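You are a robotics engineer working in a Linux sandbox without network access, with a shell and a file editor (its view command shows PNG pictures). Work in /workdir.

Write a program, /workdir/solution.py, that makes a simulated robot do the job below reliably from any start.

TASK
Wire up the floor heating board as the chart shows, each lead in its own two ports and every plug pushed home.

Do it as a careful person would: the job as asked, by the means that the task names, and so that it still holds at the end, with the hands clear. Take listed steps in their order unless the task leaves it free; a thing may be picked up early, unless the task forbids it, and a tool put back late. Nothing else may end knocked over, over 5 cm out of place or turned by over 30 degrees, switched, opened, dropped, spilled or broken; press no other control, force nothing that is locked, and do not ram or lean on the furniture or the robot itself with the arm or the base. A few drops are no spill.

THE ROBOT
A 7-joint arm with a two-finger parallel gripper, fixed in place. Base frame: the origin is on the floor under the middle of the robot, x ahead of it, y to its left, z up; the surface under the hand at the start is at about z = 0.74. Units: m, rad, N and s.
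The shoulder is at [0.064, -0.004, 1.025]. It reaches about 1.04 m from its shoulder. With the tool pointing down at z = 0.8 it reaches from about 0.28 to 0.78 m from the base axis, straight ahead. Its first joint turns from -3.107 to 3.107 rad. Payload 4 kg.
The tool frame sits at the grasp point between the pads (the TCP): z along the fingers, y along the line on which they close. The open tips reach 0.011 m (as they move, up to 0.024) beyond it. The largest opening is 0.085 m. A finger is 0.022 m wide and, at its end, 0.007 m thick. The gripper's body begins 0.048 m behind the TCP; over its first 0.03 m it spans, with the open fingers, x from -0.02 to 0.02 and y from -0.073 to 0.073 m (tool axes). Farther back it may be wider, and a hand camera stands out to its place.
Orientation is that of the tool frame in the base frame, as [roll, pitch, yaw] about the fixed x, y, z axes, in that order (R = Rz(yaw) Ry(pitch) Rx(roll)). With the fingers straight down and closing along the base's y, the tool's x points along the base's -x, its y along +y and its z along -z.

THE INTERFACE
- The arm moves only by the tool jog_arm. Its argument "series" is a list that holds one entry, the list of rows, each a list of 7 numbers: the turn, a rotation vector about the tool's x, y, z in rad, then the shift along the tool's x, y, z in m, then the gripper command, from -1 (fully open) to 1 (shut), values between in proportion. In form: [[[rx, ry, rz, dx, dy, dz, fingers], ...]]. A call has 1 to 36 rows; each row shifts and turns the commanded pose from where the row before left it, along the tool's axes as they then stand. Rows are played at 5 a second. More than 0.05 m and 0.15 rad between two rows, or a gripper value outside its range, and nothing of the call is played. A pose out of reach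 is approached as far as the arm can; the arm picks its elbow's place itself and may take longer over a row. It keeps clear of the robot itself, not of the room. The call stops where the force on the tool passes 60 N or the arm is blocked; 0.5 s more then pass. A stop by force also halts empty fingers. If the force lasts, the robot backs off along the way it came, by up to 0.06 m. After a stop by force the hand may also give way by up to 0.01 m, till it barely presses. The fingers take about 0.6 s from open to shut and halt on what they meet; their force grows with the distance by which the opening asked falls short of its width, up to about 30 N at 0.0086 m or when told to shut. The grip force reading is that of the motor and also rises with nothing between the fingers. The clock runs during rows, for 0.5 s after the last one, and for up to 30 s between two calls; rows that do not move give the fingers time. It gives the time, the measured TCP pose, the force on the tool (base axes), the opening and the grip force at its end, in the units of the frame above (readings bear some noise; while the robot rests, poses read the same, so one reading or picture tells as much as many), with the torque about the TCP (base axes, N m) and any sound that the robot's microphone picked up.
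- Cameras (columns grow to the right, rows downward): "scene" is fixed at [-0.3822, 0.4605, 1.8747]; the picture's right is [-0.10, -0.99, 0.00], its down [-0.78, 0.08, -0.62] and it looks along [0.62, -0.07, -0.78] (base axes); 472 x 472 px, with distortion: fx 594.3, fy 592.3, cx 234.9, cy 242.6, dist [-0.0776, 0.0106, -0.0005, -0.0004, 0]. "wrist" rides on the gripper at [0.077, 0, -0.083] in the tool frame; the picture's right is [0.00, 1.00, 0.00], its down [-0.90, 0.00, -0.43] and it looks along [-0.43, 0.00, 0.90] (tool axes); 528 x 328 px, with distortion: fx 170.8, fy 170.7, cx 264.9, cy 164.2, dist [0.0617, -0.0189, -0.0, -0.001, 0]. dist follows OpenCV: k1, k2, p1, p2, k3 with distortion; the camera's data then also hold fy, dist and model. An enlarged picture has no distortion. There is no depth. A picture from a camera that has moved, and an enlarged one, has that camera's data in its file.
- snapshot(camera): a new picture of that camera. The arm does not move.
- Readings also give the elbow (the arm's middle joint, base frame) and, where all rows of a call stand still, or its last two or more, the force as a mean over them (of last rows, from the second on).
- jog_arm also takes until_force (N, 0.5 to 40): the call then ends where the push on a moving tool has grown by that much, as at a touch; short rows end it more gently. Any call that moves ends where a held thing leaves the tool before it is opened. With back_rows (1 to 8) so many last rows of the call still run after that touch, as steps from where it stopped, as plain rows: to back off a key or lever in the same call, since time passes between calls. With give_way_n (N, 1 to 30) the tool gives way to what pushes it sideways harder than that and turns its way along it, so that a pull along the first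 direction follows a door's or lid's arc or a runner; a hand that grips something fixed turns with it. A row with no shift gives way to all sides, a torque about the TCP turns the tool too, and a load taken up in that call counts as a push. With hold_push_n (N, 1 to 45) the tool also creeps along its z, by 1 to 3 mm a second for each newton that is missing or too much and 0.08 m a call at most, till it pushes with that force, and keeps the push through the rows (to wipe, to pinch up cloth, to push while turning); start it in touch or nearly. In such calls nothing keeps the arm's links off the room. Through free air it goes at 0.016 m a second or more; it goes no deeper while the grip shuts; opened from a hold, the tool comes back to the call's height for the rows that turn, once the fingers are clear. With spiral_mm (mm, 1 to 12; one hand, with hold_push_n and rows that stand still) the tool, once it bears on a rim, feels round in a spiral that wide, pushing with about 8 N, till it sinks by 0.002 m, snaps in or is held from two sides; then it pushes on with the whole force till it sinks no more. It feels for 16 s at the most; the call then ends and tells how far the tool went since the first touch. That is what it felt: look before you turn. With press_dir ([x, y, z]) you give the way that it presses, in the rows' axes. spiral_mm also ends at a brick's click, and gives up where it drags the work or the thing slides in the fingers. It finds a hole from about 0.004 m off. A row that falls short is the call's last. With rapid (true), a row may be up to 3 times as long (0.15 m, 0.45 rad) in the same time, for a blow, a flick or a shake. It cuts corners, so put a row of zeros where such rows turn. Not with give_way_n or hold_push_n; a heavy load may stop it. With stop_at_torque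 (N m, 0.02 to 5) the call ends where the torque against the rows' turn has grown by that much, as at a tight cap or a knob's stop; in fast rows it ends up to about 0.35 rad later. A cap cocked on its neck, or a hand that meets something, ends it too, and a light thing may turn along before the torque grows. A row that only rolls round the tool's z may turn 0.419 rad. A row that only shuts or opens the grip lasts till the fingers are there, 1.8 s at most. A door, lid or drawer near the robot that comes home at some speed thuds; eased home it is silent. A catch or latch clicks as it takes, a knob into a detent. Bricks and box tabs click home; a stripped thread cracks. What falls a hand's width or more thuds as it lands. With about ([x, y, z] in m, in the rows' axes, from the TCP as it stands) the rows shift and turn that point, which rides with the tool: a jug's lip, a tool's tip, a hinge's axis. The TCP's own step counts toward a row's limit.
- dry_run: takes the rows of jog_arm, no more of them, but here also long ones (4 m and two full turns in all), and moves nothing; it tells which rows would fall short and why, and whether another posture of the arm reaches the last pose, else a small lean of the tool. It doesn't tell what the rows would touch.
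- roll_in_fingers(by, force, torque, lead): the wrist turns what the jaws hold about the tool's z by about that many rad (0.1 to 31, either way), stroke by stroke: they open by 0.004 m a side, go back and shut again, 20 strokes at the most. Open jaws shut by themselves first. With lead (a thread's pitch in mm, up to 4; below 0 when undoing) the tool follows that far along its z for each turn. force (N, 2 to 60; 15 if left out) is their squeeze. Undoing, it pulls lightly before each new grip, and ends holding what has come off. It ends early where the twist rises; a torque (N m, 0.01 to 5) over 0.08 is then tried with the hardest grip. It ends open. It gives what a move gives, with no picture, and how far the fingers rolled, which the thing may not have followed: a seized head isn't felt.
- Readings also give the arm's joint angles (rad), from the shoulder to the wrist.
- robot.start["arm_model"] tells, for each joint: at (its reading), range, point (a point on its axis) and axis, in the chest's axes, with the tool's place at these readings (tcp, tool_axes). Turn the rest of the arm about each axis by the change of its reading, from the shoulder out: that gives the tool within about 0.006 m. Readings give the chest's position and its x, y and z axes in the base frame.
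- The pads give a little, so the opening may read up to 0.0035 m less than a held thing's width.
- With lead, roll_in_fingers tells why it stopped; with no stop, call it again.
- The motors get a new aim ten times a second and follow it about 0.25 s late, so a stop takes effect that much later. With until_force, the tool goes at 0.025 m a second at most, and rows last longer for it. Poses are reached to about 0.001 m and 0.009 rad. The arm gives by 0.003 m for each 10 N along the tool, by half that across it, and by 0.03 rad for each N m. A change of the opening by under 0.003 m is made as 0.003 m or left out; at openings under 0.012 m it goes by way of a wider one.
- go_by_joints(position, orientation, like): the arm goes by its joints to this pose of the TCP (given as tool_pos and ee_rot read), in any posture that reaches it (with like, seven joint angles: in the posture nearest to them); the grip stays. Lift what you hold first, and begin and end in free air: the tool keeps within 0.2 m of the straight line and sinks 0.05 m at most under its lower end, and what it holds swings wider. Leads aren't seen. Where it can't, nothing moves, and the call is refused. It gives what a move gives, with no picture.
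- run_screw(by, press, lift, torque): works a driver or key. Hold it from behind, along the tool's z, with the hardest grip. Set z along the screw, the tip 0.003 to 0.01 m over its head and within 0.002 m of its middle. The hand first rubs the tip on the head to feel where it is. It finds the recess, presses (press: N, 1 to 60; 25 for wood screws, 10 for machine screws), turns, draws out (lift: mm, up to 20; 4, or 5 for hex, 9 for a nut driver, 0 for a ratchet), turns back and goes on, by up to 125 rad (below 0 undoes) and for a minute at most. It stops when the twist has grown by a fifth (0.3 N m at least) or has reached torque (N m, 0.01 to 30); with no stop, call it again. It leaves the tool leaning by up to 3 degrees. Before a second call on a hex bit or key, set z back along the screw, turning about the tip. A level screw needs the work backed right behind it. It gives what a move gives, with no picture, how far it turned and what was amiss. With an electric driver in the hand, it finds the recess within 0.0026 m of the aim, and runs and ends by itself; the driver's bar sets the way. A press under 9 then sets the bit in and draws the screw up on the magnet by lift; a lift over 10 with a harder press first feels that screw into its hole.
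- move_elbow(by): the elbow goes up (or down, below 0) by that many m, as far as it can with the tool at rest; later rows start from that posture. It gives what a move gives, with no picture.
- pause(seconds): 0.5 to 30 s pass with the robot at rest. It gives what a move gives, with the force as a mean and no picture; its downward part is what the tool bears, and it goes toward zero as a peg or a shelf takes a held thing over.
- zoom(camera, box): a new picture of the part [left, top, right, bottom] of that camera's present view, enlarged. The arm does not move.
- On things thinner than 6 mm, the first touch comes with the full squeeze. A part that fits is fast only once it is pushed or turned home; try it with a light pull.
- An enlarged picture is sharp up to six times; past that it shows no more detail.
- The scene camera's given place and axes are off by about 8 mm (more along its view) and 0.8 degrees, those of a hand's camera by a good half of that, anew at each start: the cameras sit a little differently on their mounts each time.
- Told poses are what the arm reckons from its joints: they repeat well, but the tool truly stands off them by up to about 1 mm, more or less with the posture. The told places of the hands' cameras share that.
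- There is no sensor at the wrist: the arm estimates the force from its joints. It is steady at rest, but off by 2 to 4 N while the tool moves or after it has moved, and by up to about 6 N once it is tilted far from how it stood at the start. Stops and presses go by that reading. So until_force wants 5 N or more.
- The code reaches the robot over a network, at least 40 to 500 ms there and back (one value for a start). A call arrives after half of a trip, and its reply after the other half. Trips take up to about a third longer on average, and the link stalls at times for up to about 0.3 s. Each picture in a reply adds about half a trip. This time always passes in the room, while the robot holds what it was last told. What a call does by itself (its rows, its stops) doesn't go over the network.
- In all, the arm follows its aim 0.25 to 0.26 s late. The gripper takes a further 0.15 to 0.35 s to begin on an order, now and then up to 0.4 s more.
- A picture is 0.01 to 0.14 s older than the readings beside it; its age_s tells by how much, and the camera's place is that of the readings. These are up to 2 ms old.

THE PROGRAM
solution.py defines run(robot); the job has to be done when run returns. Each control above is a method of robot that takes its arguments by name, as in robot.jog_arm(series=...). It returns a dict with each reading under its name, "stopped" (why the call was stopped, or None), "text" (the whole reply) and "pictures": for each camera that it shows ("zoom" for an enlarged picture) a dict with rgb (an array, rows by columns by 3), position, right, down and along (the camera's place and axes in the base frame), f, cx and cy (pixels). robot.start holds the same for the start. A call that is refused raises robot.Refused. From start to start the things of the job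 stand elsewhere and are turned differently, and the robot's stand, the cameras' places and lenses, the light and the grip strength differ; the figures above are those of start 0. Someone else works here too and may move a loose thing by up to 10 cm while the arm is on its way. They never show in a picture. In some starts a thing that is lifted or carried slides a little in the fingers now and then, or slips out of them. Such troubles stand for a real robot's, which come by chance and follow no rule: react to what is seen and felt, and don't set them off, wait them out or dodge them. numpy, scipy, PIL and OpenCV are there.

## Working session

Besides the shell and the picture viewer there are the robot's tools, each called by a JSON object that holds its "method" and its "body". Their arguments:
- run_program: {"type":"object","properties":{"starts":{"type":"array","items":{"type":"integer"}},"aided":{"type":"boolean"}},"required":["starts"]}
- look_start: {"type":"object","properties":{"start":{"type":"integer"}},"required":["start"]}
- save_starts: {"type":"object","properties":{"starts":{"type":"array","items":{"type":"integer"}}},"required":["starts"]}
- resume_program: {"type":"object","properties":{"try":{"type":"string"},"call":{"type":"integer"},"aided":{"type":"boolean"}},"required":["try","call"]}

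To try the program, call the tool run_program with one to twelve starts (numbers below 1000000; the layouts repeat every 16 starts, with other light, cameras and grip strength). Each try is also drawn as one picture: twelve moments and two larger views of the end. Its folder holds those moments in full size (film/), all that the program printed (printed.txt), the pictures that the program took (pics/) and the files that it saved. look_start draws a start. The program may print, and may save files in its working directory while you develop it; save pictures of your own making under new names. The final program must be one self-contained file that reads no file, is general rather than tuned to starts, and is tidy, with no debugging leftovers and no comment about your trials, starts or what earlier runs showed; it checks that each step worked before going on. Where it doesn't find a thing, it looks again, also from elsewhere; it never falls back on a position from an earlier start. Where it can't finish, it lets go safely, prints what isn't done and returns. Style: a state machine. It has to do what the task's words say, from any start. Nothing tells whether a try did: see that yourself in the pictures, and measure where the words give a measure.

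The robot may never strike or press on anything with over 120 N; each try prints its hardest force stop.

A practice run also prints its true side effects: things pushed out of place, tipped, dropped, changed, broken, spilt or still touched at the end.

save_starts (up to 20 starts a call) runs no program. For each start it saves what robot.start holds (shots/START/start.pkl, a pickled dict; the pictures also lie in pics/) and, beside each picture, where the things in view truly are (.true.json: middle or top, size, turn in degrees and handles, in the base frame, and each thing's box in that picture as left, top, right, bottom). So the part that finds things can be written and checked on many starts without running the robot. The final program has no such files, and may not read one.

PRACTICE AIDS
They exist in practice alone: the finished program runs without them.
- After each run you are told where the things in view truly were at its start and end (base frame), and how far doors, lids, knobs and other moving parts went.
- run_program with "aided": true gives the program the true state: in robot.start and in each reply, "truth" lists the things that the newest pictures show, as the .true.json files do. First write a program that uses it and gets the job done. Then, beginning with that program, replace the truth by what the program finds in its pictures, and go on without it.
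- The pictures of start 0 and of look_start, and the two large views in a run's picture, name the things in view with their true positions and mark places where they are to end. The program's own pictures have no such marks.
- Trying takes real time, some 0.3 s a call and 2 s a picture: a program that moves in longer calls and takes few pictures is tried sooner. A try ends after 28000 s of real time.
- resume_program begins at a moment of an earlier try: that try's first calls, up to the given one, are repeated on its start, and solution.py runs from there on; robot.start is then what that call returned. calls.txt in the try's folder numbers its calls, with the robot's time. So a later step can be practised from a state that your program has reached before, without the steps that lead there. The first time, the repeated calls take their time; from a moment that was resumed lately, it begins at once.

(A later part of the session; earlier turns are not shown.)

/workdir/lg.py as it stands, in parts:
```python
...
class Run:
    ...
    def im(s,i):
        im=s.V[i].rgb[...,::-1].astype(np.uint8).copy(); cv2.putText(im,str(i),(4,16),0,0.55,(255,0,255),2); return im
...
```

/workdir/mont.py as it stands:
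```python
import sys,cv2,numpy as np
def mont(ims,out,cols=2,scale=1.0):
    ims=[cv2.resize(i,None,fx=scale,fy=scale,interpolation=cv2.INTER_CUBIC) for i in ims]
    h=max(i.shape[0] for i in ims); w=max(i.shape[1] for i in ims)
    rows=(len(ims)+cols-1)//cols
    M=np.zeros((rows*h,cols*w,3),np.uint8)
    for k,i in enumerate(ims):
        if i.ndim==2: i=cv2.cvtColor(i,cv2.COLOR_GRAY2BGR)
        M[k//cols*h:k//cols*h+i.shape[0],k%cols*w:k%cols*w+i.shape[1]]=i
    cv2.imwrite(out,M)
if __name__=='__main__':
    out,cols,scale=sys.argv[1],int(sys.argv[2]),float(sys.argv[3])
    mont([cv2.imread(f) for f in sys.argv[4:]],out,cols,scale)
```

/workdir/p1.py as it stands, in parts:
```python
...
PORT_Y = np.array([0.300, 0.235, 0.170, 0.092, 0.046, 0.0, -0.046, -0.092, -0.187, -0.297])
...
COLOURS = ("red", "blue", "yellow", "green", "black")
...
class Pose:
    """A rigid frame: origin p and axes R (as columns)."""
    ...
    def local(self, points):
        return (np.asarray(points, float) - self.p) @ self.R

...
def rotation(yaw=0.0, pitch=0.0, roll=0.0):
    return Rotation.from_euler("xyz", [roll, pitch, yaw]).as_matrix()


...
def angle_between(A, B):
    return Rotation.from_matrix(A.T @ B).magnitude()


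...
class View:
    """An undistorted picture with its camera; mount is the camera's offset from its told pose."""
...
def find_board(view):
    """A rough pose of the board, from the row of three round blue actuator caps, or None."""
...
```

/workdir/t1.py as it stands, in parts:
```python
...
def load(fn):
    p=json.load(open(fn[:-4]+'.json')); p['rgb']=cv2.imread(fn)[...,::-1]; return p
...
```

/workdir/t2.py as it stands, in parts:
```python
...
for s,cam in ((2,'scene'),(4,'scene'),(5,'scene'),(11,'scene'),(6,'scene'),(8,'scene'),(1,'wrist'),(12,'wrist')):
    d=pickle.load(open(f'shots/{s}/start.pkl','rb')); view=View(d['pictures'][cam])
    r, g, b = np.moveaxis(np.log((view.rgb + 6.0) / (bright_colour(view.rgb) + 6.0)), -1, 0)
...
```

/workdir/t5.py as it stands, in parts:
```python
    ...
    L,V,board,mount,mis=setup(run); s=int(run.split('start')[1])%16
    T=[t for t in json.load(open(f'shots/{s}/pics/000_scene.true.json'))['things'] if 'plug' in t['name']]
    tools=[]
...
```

View /workdir/v/a.png

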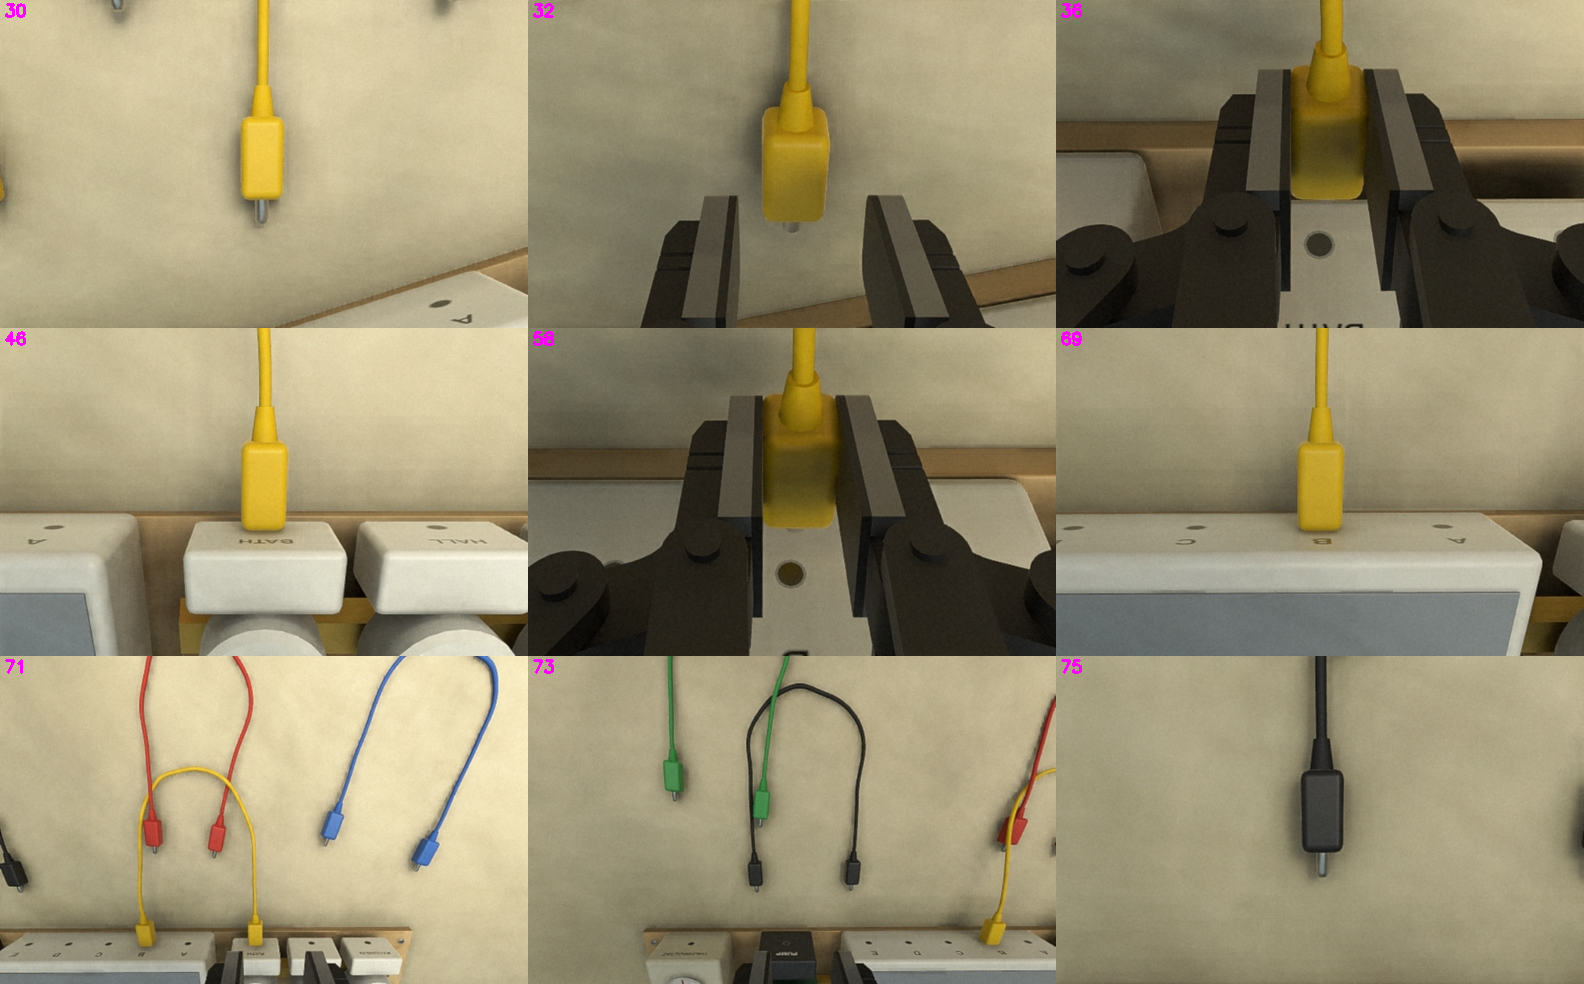

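```bash
cd /workdir; python - <<'E'
from lg import *
for run in ('009_start3','009_start2'):
  L=pickle.load(open(f'runs/{run}/log.pkl','rb'))
  P=lambda r:Pose(np.array(r['tool_pos']),Rotation.from_euler('xyz',r['ee_rot']).as_matrix())
  aim=P(L[0][2]); last=np.zeros(3); seen=set()
  for i,(n,k,r) in enumerate(L):
    if n=='jog_arm':
        for row in k['series'][0]:
            aim=Pose(aim(row[3:6]),aim.R@Rotation.from_rotvec(row[:3]).as_matrix())
        e=(P(r).p-aim.p)*1000
        a=angle_between(P(r).R,aim.R)
        if r['stopped']: aim=P(r)
        if np.linalg.norm(r['force'])<5 and (np.linalg.norm(e-last)>1.8 or a>0.012): print(i,e,round(a,3),r['force'],r['joint angles'],len(k['series'][0]),r['time'],'|',r['text'].split('\n')[0][:200])
        if np.linalg.norm(r['force'])<5: last=e
    if n=='go_by_joints': aim=P(r)
print(L[30][2]['text']);print(L[31][2]['text'])
E
```

```text
43 [ 0.399 -0.322 -0.823] 0.003 [-1.2, -2.5, -1.9] [0.394, 0.853, -0.759, 1.714, -2.22, -0.737, -0.813] 3 69.0 | time: 69.0
45 [1.02  1.214 1.777] 0.003 [0.8, 0.0, 0.0] [0.393, 0.846, -0.763, 1.721, -2.224, -0.738, -0.817] 1 71.3 | time: 71.3
61 [-0.49  -1.934 -0.996] 0.009 [-2.1, -3.6, -2.3] [0.932, 0.932, -0.691, 1.468, -2.267, -0.892, -1.129] 6 95.6 | time: 95.6
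66 [ 0.67  -0.391 -1.096] 0.009 [-0.2, -0.1, 1.0] [0.93, 0.942, -0.693, 1.445, -2.269, -0.902, -1.114] 1 102.4 | time: 102.4
67 [-0.109 -0.155  1.204] 0.006 [-0.3, 0.0, -0.6] [0.932, 0.927, -0.689, 1.471, -2.262, -0.881, -1.136] 1 103.2 | time: 103.2
86 [ 0.69  -0.531 -0.699] 0.006 [-0.9, -2.5, -2.6] [0.211, 0.857, -0.749, 1.696, -2.278, -0.719, -0.574] 2 128.9 | time: 128.9
88 [1.511 1.105 1.801] 0.005 [2.1, 0.5, 0.1] [0.202, 0.846, -0.752, 1.712, -2.276, -0.707, -0.578] 1 131.2 | time: 131.2
96 [1.695 1.407 1.802] 0.008 [0.7, 0.2, 1.2] [0.002, 1.1, -0.623, 0.642, -2.592, -1.496, -0.524] 17 144.4 | time: 144.4
108 [ 0.398 -0.161 -0.714] 0.006 [-0.3, -2.1, -3.1] [-0.014, 0.874, -0.784, 1.719, -2.218, -0.632, -0.428] 2 160.8 | time: 160.8
110 [1.518 1.175 1.886] 0.004 [-0.2, -0.2, 0.7] [-0.024, 0.864, -0.787, 1.733, -2.217, -0.618, -0.431] 1 162.9 | time: 162.9
114 [0.77  0.575 2.132] 0.005 [1.0, 1.5, -0.1] [-0.077, 0.672, -1.011, 1.414, -2.573, -1.363, -0.157] 5 167.2 | time: 167.2
120 [1.711 0.138 1.132] 0.004 [-0.3, -0.1, 0.5] [0.052, 0.403, -1.115, 1.806, -2.751, -1.176, -0.499] 12 177.3 | time: 177.3
134 [ 0.472 -0.337 -0.8  ] 0.007 [-2.5, -2.4, -2.4] [-0.15, 0.997, -0.841, 1.445, -2.316, -0.867, -0.087] 2 195.8 | time: 195.8
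136 [2.393 2.199 1.1  ] 0.001 [0.2, 0.4, 0.9] [-0.157, 0.995, -0.846, 1.449, -2.321, -0.866, -0.084] 1 198.1 | time: 198.1
141 [ 5.87  -0.325  0.732] 0.023 [-0.2, -0.3, 0.5] [-0.082, 0.679, -1.005, 1.403, -2.574, -1.36, -0.166] 6 204.4 | time: 204.4
143 [10.411  4.701  2.132] 0.022 [-0.9, 0.4, -1.4] [0.721, 0.707, -0.925, 1.3, -2.588, -1.389, -0.848] 11 207.8 | time: 207.8
145 [9.351 1.143 1.639] 0.025 [-0.6, -0.2, 1.2] [0.302, 0.956, -0.995, 1.251, -2.363, -1.316, 0.082] 8 210.9 | time: 210.9
147 [ 6.37  -0.125 -0.268] 0.025 [0.4, 0.3, 1.2] [-0.086, 0.691, -1.021, 1.398, -2.562, -1.37, -0.178] 6 212.9 | time: 212.9
149 [11.011  5.401  3.032] 0.022 [-0.4, 0.6, 0.7] [0.719, 0.714, -0.937, 1.292, -2.581, -1.4, -0.853] 11 216.3 | time: 216.3
151 [9.276 0.858 1.036] 0.023 [-0.3, -0.9, 1.1] [0.297, 0.962, -1.005, 1.255, -2.354, -1.318, 0.073] 8 219.5 | time: 219.5
153 [ 5.57  -0.825 -0.468] 0.023 [-0.2, 1.3, 1.4] [-0.091, 0.695, -1.033, 1.401, -2.555, -1.372, -0.182] 6 221.5 | time: 221.5
155 [10.711  5.001  2.632] 0.022 [-0.2, -1.0, 1.0] [0.716, 0.716, -0.944, 1.293, -2.576, -1.401, -0.857] 11 225.0 | time: 225.0
157 [10.443  1.814  1.748] 0.018 [0.2, -0.3, 0.4] [0.538, 0.899, -0.827, 1.239, -2.498, -1.258, -0.798] 6 227.5 | time: 227.5
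159 [8.451 4.39  1.343] 0.02 [-1.5, -0.8, 0.0] [0.635, 0.77, -0.634, 1.852, -2.199, -0.665, -1.321] 8 229.9 | time: 229.9
161 [8.851 4.69  1.143] 0.02 [0.5, 0.7, -1.0] [0.675, 0.819, -0.571, 1.866, -2.129, -0.599, -1.389] 5 232.0 | time: 232.0
162 [9.351 5.09  1.443] 0.02 [-0.3, 0.0, -1.1] [0.675, 0.819, -0.571, 1.864, -2.131, -0.6, -1.388] 2 233.4 | time: 233.4
163 [11.38   5.62   2.489] 0.023 [-1.0, -0.4, 1.5] [0.771, 0.878, -0.719, 1.607, -2.229, -0.817, -1.121] 14 236.7 | time: 236.7
166 [11.78   5.52   2.489] 0.022 [-0.3, 0.7, -0.5] [0.771, 0.878, -0.719, 1.606, -2.229, -0.815, -1.121] 4 240.0 | time: 240.0
167 [10.424  6.814  2.289] 0.022 [-0.5, 0.5, 0.1] [0.803, 0.794, -0.695, 1.827, -2.159, -0.703, -1.312] 5 241.5 | time: 241.5
168 [10.524  6.614  2.089] 0.022 [-0.2, -1.1, 0.7] [0.84, 0.841, -0.635, 1.843, -2.089, -0.641, -1.379] 5 243.6 | time: 243.6
169 [10.624  6.614  2.189] 0.022 [-0.3, -1.2, 0.9] [0.84, 0.841, -0.635, 1.843, -2.089, -0.641, -1.379] 1 244.8 | time: 244.8
170 [10.324  6.214  2.216] 0.022 [0.3, -0.3, 0.5] [0.716, 0.67, -0.838, 1.747, -2.34, -0.888, -1.14] 4 246.3 | time: 246.3
171 [10.911  4.401  2.232] 0.022 [1.5, 0.2, 1.3] [0.714, 0.714, -0.942, 1.299, -2.576, -1.396, -0.857] 4 247.6 | time: 247.6
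173 [11.662  4.442  1.909] 0.023 [1.2, -0.4, 0.8] [0.637, 0.869, -0.894, 1.356, -2.463, -1.227, -0.726] 4 249.8 | time: 249.8
175 [9.381 6.265 1.702] 0.022 [-0.6, -0.9, 0.8] [0.679, 0.747, -0.721, 1.979, -2.082, -0.607, -1.218] 8 252.2 | time: 252.2
177 [9.081 6.865 0.902] 0.022 [-0.8, -0.6, 0.8] [0.733, 0.796, -0.637, 1.993, -1.984, -0.538, -1.314] 5 254.3 | time: 254.3
178 [9.181 6.865 1.102] 0.022 [-0.7, -0.6, 1.3] [0.733, 0.796, -0.637, 1.993, -1.984, -0.538, -1.312] 2 255.7 | time: 255.7
179 [13.54   7.93   3.428] 0.023 [-1.3, -1.1, 1.4] [1.042, 0.984, -0.714, 1.34, -2.248, -0.967, -1.208] 18 259.8 | time: 259.8
190 [-17.442 -18.156   0.228] 0.097 [-1.4, -1.9, 2.7] [1.038, 1.073, -0.761, 1.145, -2.328, -1.124, -1.051] 3 272.8 | time: 272.8
192 [ 0.2   -0.412 -1.472] 0.007 [-1.4, -2.7, 3.6] [1.056, 1.023, -0.717, 1.269, -2.25, -1.011, -1.155] 5 276.1 | time: 276.1
228 [-0.33  -1.353 -1.413] 0.009 [-0.8, -4.5, -1.4] [0.792, 0.895, -0.705, 1.578, -2.241, -0.831, -1.084] 6 328.0 | time: 328.0
233 [ 0.76   1.316 -0.513] 0.004 [-0.7, 0.4, 0.1] [0.792, 0.902, -0.703, 1.557, -2.241, -0.833, -1.075] 1 333.6 | time: 333.6
259 [ 0.427 -0.346 -0.757] 0.009 [-1.2, -2.2, -0.1] [0.508, 0.853, -0.737, 1.698, -2.222, -0.749, -0.911] 2 369.2 | time: 369.2
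260 [0.127 1.954 0.143] 0.003 [0.1, 0.1, 0.4] [0.508, 0.857, -0.742, 1.689, -2.224, -0.756, -0.901] 1 370.3 | time: 370.3
271 [ 0.711  1.638 -0.068] 0.003 [-0.6, -0.8, 0.5] [0.045, 0.421, -1.145, 1.808, -2.726, -1.182, -0.536] 12 386.0 | time: 386.0
23 [ 0.798 -1.046  1.616] 0.005 [0.4, 3.0, 1.0] [0.284, 0.833, -0.981, 0.735, -2.393, -1.155, -0.117] 11 46.3 | time: 46.3
25 [ 0.046 -0.739 -0.042] 0.007 [-0.5, 2.3, 2.3] [0.056, 0.997, -0.927, 0.679, -2.407, -1.672, 0.197] 9 49.0 | time: 49.0
37 [ 0.211 -1.878 -1.131] 0.01 [-0.8, -2.7, -1.4] [0.499, 1.025, -0.787, 1.318, -2.262, -0.944, -0.668] 6 67.4 | time: 67.4
42 [1.615 1.026 1.669] 0.011 [1.6, 1.6, 1.8] [0.497, 1.019, -0.787, 1.321, -2.257, -0.932, -0.674] 1 73.4 | time: 73.4
48 [ 0.346 -0.439 -0.242] 0.006 [2.1, 2.8, 1.5] [0.061, 0.997, -0.92, 0.674, -2.407, -1.676, 0.197] 10 81.8 | time: 81.8
62 [ 1.216 -1.106 -1.014] 0.008 [1.6, -1.7, -1.5] [0.269, 1.056, -0.841, 1.295, -2.25, -0.953, -0.452] 2 101.4 | time: 101.4
63 [1.516 1.194 1.186] 0.006 [1.9, 2.2, 2.5] [0.267, 1.054, -0.846, 1.295, -2.251, -0.949, -0.447] 1 102.7 | time: 102.7
80 [-0.51  -2.566 -0.555] 0.01 [-3.1, -0.8, -0.4] [-0.185, 1.272, -1.0, 0.86, -2.279, -1.026, 0.291] 6 126.3 | time: 126.3
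85 [ 1.231 -1.12  -0.955] 0.01 [2.4, 1.3, -1.1] [-0.171, 1.281, -1.0, 0.833, -2.279, -1.033, 0.297] 2 132.4 | time: 132.4
108 [ 1.289 -1.225 -0.946] 0.008 [-2.1, 0.4, -1.7] [0.131, 1.105, -0.883, 1.203, -2.248, -1.004, -0.267] 2 163.6 | time: 163.6
109 [1.789 1.175 1.054] 0.004 [0.2, 0.5, 1.1] [0.131, 1.103, -0.887, 1.203, -2.248, -1.002, -0.26] 1 164.8 | time: 164.8
131 [ 1.363 -1.204 -1.215] 0.007 [1.4, -1.2, 0.3] [0.199, 1.077, -0.859, 1.253, -2.253, -0.976, -0.358] 2 195.9 | time: 195.9
132 [0.863 0.896 1.085] 0.004 [0.6, 2.3, 2.6] [0.199, 1.073, -0.86, 1.257, -2.251, -0.97, -0.356] 1 197.1 | time: 197.1
149 [ 0.498 -1.814 -1.044] 0.007 [-0.7, -3.7, 0.7] [0.628, 1.038, -0.775, 1.274, -2.251, -0.972, -0.766] 6 221.8 | time: 221.8
154 [1.822 2.01  1.156] 0.005 [0.8, 1.0, 0.1] [0.628, 1.04, -0.778, 1.265, -2.253, -0.97, -0.761] 1 227.8 | time: 227.8
178 [ 1.468 -1.292 -1.64 ] 0.004 [-2.3, 1.6, -0.5] [0.086, 1.114, -0.853, 1.134, -2.307, -1.019, -0.133] 2 261.5 | time: 261.5
179 [1.368 1.108 0.26 ] 0.008 [2.2, 1.8, 1.7] [0.084, 1.114, -0.859, 1.131, -2.313, -1.019, -0.129] 1 262.8 | time: 262.8
204 [ 1.312 -1.099 -1.238] 0.007 [-1.0, -2.4, 1.8] [0.007, 1.196, -0.88, 0.916, -2.332, -1.126, 0.098] 2 297.2 | time: 297.2
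205 [ 2.012  1.001 -0.438] 0.005 [-0.4, 4.3, 1.9] [0.005, 1.196, -0.883, 0.916, -2.332, -1.124, 0.103] 1 298.4 | time: 298.4
224 [  0.222 -49.441  25.758] 0.057 [1.7, 1.1, 2.1] [0.641, 0.906, -0.791, 1.47, -2.276, -0.923, -0.838] 19 325.1 | time: 325.1
225 [ 0.1  0.2 -0.3] 0.004 [2.1, 0.9, 2.5] [0.641, 0.906, -0.789, 1.471, -2.274, -0.92, -0.841] 1 326.6 | time: 326.6
253 [-0.707 -3.095 -1.678] 0.005 [-1.8, -1.6, 0.5] [0.319, 0.904, -0.698, 1.665, -1.948, -0.524, -0.911] 6 367.0 | time: 367.0
259 [ 1.322 -1.161 -2.078] 0.002 [2.4, 1.2, -0.2] [0.323, 0.916, -0.702, 1.641, -1.953, -0.531, -0.897] 3 374.4 | time: 374.4
260 [ 0.222 -0.261 -0.778] 0.002 [1.4, 1.5, 1.1] [0.325, 0.913, -0.703, 1.642, -1.955, -0.532, -0.899] 1 375.6 | time: 375.6
294 [ 8.712 -5.64   7.395] 0.289 [1.5, 2.1, 1.9] [0.991, 0.757, -0.115, 1.227, -3.06, -1.166, -3.06] 25 422.8 | time: 422.8
296 [-29.059 -49.973  99.853] 2.878 [1.5, 1.6, 0.5] [0.988, 0.757, -0.117, 1.225, -3.058, -1.168, -3.056] 30 424.0 | time: 424.0
299 [-24.159 -35.773 103.753] 2.878 [1.6, 3.7, 2.9] [0.995, 0.819, -0.115, 1.192, -3.053, -1.14, -3.061] 2 427.9 | time: 427.9
300 [-24.159 -35.773 103.853] 2.878 [1.3, 3.7, 3.1] [0.995, 0.819, -0.115, 1.192, -3.053, -1.14, -3.061] 1 429.1 | time: 429.1
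301 [-45.059 -88.673  88.736] 2.888 [1.1, 2.1, 2.5] [0.955, 0.593, -0.143, 1.29, -3.06, -1.265, -3.058] 4 430.5 | time: 430.5
302 [-87.885  15.113  -7.842] 2.736 [2.6, 2.6, -0.3] [0.953, 0.567, -0.152, 1.312, -3.065, -1.241, -3.054] 6 431.3 | time: 431.3
304 [ -36.542 -295.375  -12.558] 2.738 [1.0, 2.2, 3.9] [0.686, 0.564, -0.157, 1.656, -3.004, -1.009, -2.728] 6 433.5 | time: 433.5
306 [-88.685  15.713  -7.442] 2.732 [0.6, 0.9, 0.5] [0.937, 0.565, -0.178, 1.314, -3.051, -1.236, -3.065] 6 435.6 | time: 435.6
308 [ -35.789 -296.135  -12.855] 2.738 [1.8, 1.8, 1.1] [0.672, 0.564, -0.182, 1.66, -2.983, -1.005, -2.735] 6 437.8 | time: 437.8
310 [-88.285  15.713  -8.142] 2.739 [0.9, 1.7, 0.6] [0.939, 0.567, -0.173, 1.314, -3.056, -1.236, -3.065] 6 439.9 | time: 439.9
312 [ -35.861 -295.674  -13.05 ] 2.742 [1.4, 3.8, 0.9] [0.677, 0.565, -0.175, 1.656, -2.986, -1.009, -2.742] 6 442.1 | time: 442.1
314 [ -35.961 -295.174  -12.95 ] 2.742 [1.7, 3.7, 0.9] [0.679, 0.565, -0.175, 1.655, -2.985, -1.009, -2.742] 1 443.1 | time: 443.1
315 [ -36.561 -299.974  -12.427] 2.741 [2.0, 1.8, 0.4] [0.651, 0.41, -0.204, 1.4, -3.025, -1.417, -2.686] 5 444.9 | time: 444.9
3.05 times; it has an f, cx and cy of its own
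time: 58.6
tool_pos: [0.4903, 0.4183, 0.7974]
ee_rot: [3.138, 0.204, -2.539]
force: [-1.4, 1.6, 0.4]
torque: [-0.35, -0.11, -0.11]
finger_gap: 0.0276
finger_force: 0.1
joint angles: [0.396, 0.955, -0.73, 1.48, -2.251, -0.834, -0.827]
elbow: [0.377, 0.125, 1.2709]
joints allow a turn about the tool's z of: [2.793, -4.014]
chest position: [-0.0, -0.0001, 1.0246]
chest axes: [[1.0, 0.0, 0.0], [0.0, 1.0, 0.0], [0.0, 0.0, 1.0]]
```

```bash
cd /workdir; python - <<'E'
from lg import *
R=Run('009_start2'); Q=Run('009_start3'); S=Run('009_start1')
near=lambda R,i:min(R.V,key=lambda k:abs(k-i))
ims=[R.im(near(R,i)) for i in (219,221,230,236,268,274,293)]+[Q.im(near(Q,i)) for i in (139,146,312)]+[S.im(near(S,i)) for i in (52,54)]
mont(ims,'v/a.png',3,1)
for i in (136,137,138): print(Q.L[i][1]['series'][0][0],len(Q.L[i][1]['series'][0]),Q.L[i][2]['tool_pos'],Q.L[i][2]['force'],Q.L[i][2]['time'])
print(S.L[55][2]['text'][:400])
E
```

```text
[0.0, 0.0, 0.0, 0.0039202663113650105, 2.882776252544398e-17, -0.000794677323180255, 0.3647058823529412] 1 [0.6259, 0.1937, 0.8064] [0.2, 0.4, 0.9] 198.1
[0.0, 0.0, 0.0, -0.005177540986885535, 0.0, -0.02554161156300531, 0.3647058823529412] 3 [0.612, 0.1994, 0.8688] [-15.7, 5.9, -17.5] 199.3
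[8.031415194191607e-17, 0.025000000000000164, -8.415856117367716e-18, -0.03672920377170213, 1.1560843422319129e-17, -0.012226277838707132, 0.3647058823529412] 3 [0.6332, 0.2384, 0.8504] [-11.7, -1.0, 2.4] 201.6
time: 87.1
tool_pos: [0.6683, 0.2209, 0.7731]
ee_rot: [3.138, 0.201, 3.018]
force: [0.3, -0.2, 0.8]
torque: [0.15, -0.08, -0.21]
finger_gap: 0.0269
finger_force: 0.0
joint angles: [-0.019, 1.171, -0.946, 1.251, -1.997, -1.084, -1.18]
elbow: [0.4449, -0.015, 1.194]
joints allow a turn about the tool's z of: [2.443, -4.189]
chest position: [-0.0, 0.0, 1.0248]
chest axes: [[1.0, 0.0, 0.0], [0.0, 1.0,
```

View /workdir/v/a.png

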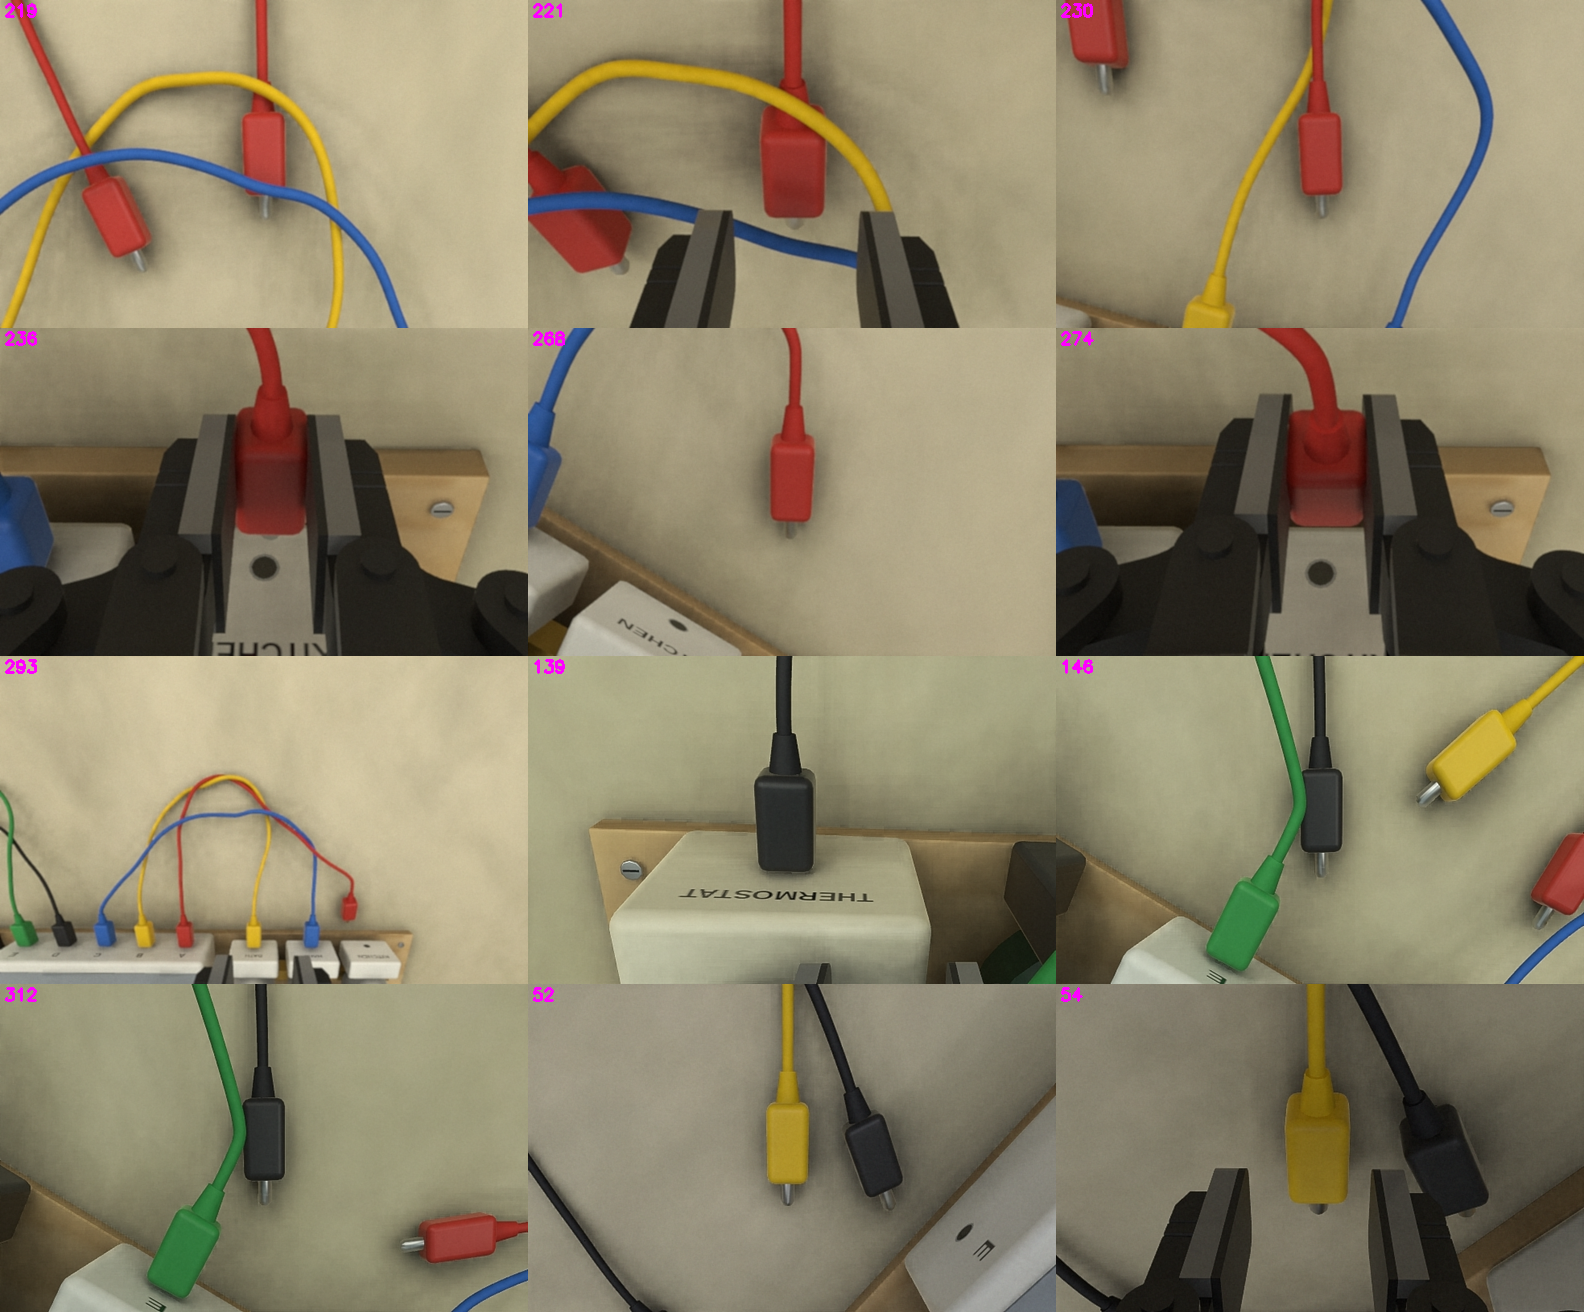

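```bash
cd /workdir; cat > lay.py <<'E'
from lg import *
import json
W={'red':[0,3],'blue':[1,5],'yellow':[2,4],'green':[7,8],'black':[6,9]}
COL=dict(zip(COLOURS,((0,0,255),(255,0,0),(0,190,190),(0,160,0),(0,0,0))))
def loop(c):
    y0,y1=PORT_Y[W[c]]; a=abs(y0-y1)/2; d=np.sqrt(2*(0.36/np.pi)**2-a*a); t=np.linspace(0,np.pi,30)
    return np.vstack([[0,y0],np.column_stack([-0.038-d*np.sin(t),(y0+y1)/2+a*np.cos(t)]),[0,y1]]).astype(np.float32)
ims=[]
for s in range(16):
    st=pickle.load(open(f'shots/{s}/start.pkl','rb'))
    b=find_board(View(st['pictures']['wrist'])) or find_board(View(st['pictures']['scene'])); b=Pose(b.p,rotation(np.pi/4))
    T=json.load(open(f'shots/{s}/pics/000_scene.true.json'))['things']
    P={c:[b.local(t['centre'])[:2] for t in T if t['name']==c+' plug'] for c in COLOURS}
    def cost(a,c):
        d=[cv2.pointPolygonTest(loop(a),tuple(map(float,p)),True) for p in P[c]]
        return sum(3*(abs(x)<0.028) for x in d)+(0,2,1)[sum(x>0 for x in d)]
    best=min(itertools.permutations(COLOURS),key=lambda o:sum(cost(a,c) for a,c in itertools.combinations(o,2)))
    print(s,best,[(a,c,cost(a,c)) for a,c in itertools.combinations(best,2) if cost(a,c)],[len(P[c]) for c in COLOURS])
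    im=np.full((190,500,3),255,np.uint8); px=lambda p:np.round(np.stack([250-np.array(p)[...,1]*500,5-np.array(p)[...,0]*500],-1)).astype(np.int32)
    for c in COLOURS:
        cv2.polylines(im,[px(loop(c))],False,tuple(int(v*0.35+165) for v in COL[c]),1)
        for p in P[c]: cv2.circle(im,px(p),5,COL[c],-1)
        for t in T:
            if t['name']==c+' lead': cv2.polylines(im,[px(b.local(t['corners'])[:,:2])[[1,2,3,0]]],False,COL[c],1)
    cv2.putText(im,str(s),(4,20),0,0.7,(0,0,0),2); im[-1]=0; im[:,-1]=0; ims.append(im)
mont(ims,'v/a.png',3,1)
E
python lay.py
```

```text
0 ('blue', 'red', 'yellow', 'black', 'green') [('blue', 'red', 2), ('blue', 'yellow', 2), ('black', 'green', 3)] [2, 2, 2, 2, 2]
1 ('blue', 'red', 'yellow', 'black', 'green') [] [2, 2, 2, 2, 2]
2 ('red', 'yellow', 'blue', 'green', 'black') [('red', 'yellow', 5), ('red', 'blue', 2), ('green', 'black', 5)] [2, 2, 2, 2, 2]
3 ('red', 'yellow', 'blue', 'black', 'green') [('red', 'yellow', 3), ('red', 'blue', 3), ('black', 'green', 5)] [2, 2, 2, 2, 2]
4 ('red', 'blue', 'yellow', 'green', 'black') [('red', 'blue', 4), ('blue', 'yellow', 2), ('green', 'black', 2)] [2, 2, 2, 2, 2]
5 ('blue', 'red', 'yellow', 'black', 'green') [('blue', 'red', 2), ('blue', 'yellow', 2)] [2, 2, 2, 2, 2]
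6 ('red', 'yellow', 'blue', 'green', 'black') [('red', 'blue', 3), ('green', 'black', 6)] [2, 2, 2, 2, 2]
7 ('blue', 'red', 'yellow', 'black', 'green') [('blue', 'red', 4), ('blue', 'yellow', 2), ('black', 'green', 3)] [2, 2, 2, 2, 2]
8 ('blue', 'red', 'yellow', 'black', 'green') [('blue', 'yellow', 4), ('red', 'yellow', 2), ('black', 'green', 3)] [2, 2, 2, 2, 2]
9 ('red', 'yellow', 'blue', 'green', 'black') [('red', 'blue', 5), ('green', 'black', 8)] [2, 2, 2, 2, 2]
10 ('red', 'yellow', 'black', 'blue', 'green') [('red', 'blue', 5), ('black', 'green', 3)] [2, 2, 2, 2, 2]
11 ('red', 'yellow', 'blue', 'green', 'black') [('red', 'blue', 5), ('green', 'black', 2)] [2, 2, 2, 2, 2]
12 ('yellow', 'red', 'blue', 'black', 'green') [('yellow', 'red', 2), ('red', 'blue', 5), ('black', 'green', 3)] [2, 2, 2, 2, 2]
13 ('red', 'yellow', 'blue', 'black', 'green') [('red', 'blue', 5), ('black', 'green', 3)] [2, 2, 2, 2, 2]
14 ('red', 'yellow', 'green', 'black', 'blue') [('green', 'black', 5)] [2, 2, 2, 2, 2]
15 ('red', 'yellow', 'blue', 'green', 'black') [('red', 'blue', 5), ('green', 'black', 2)] [2, 2, 2, 2, 2]
```

View /workdir/v/a.png

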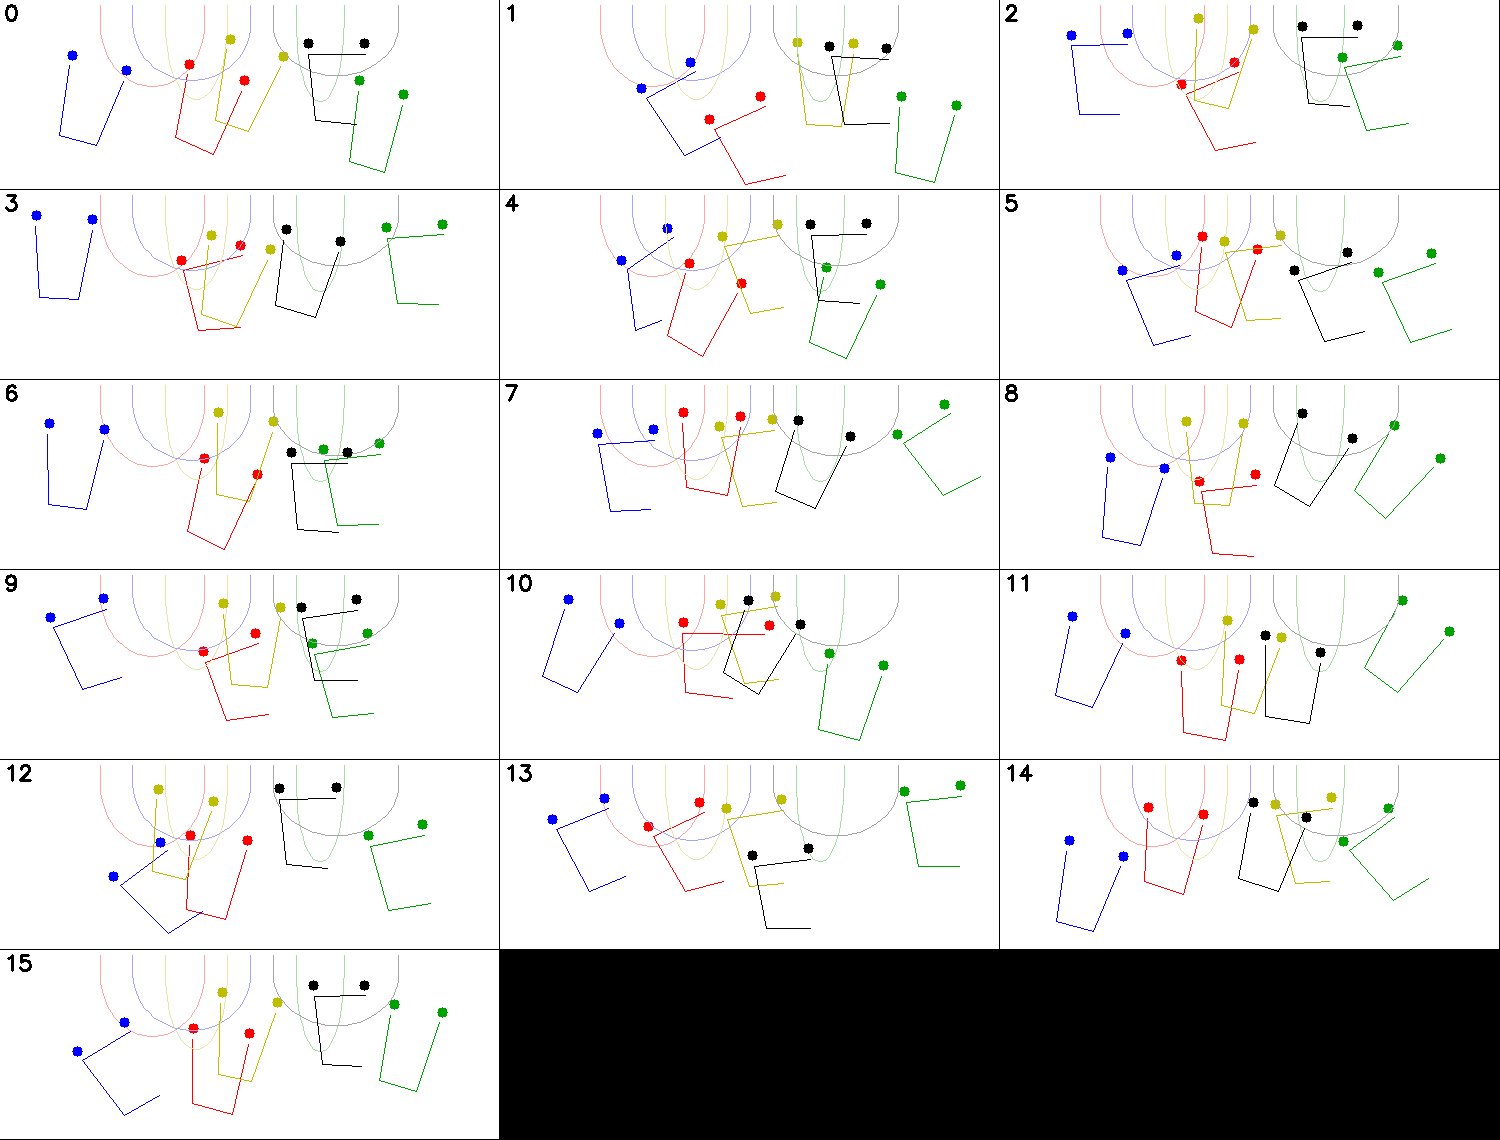

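```bash
cd /workdir; python - <<'E'
from lg import *
Q=Run('009_start3'); S=Run('009_start1')
near=lambda R,i:min(R.V,key=lambda k:abs(k-i))
print([k for k in Q.V if 70<k<130],[k for k in S.V if 24<k<140])
ims=[Q.im(near(Q,i)) for i in (76,93,97,103,113,115,123,129)]+[S.im(near(S,i)) for i in (48,107,111,117,129,131)]
ims.append(cv2.resize(cv2.imread('runs/009_start3/film/'+sorted(__import__('os').listdir('runs/009_start3/film'))[-1]),(328,328)))
mont(ims,'v/a.png',3,0.9)
E
```

```text
[72, 74, 76, 78, 82, 91, 93, 95, 97, 99, 103, 113, 115, 117, 119, 121, 123, 125, 129] [26, 28, 30, 32, 36, 46, 48, 50, 52, 54, 58, 60, 62, 64, 68, 81, 83, 85, 87, 89, 93, 105, 107, 109, 111, 113, 117, 127, 129, 131, 133, 135, 137, 139]
```

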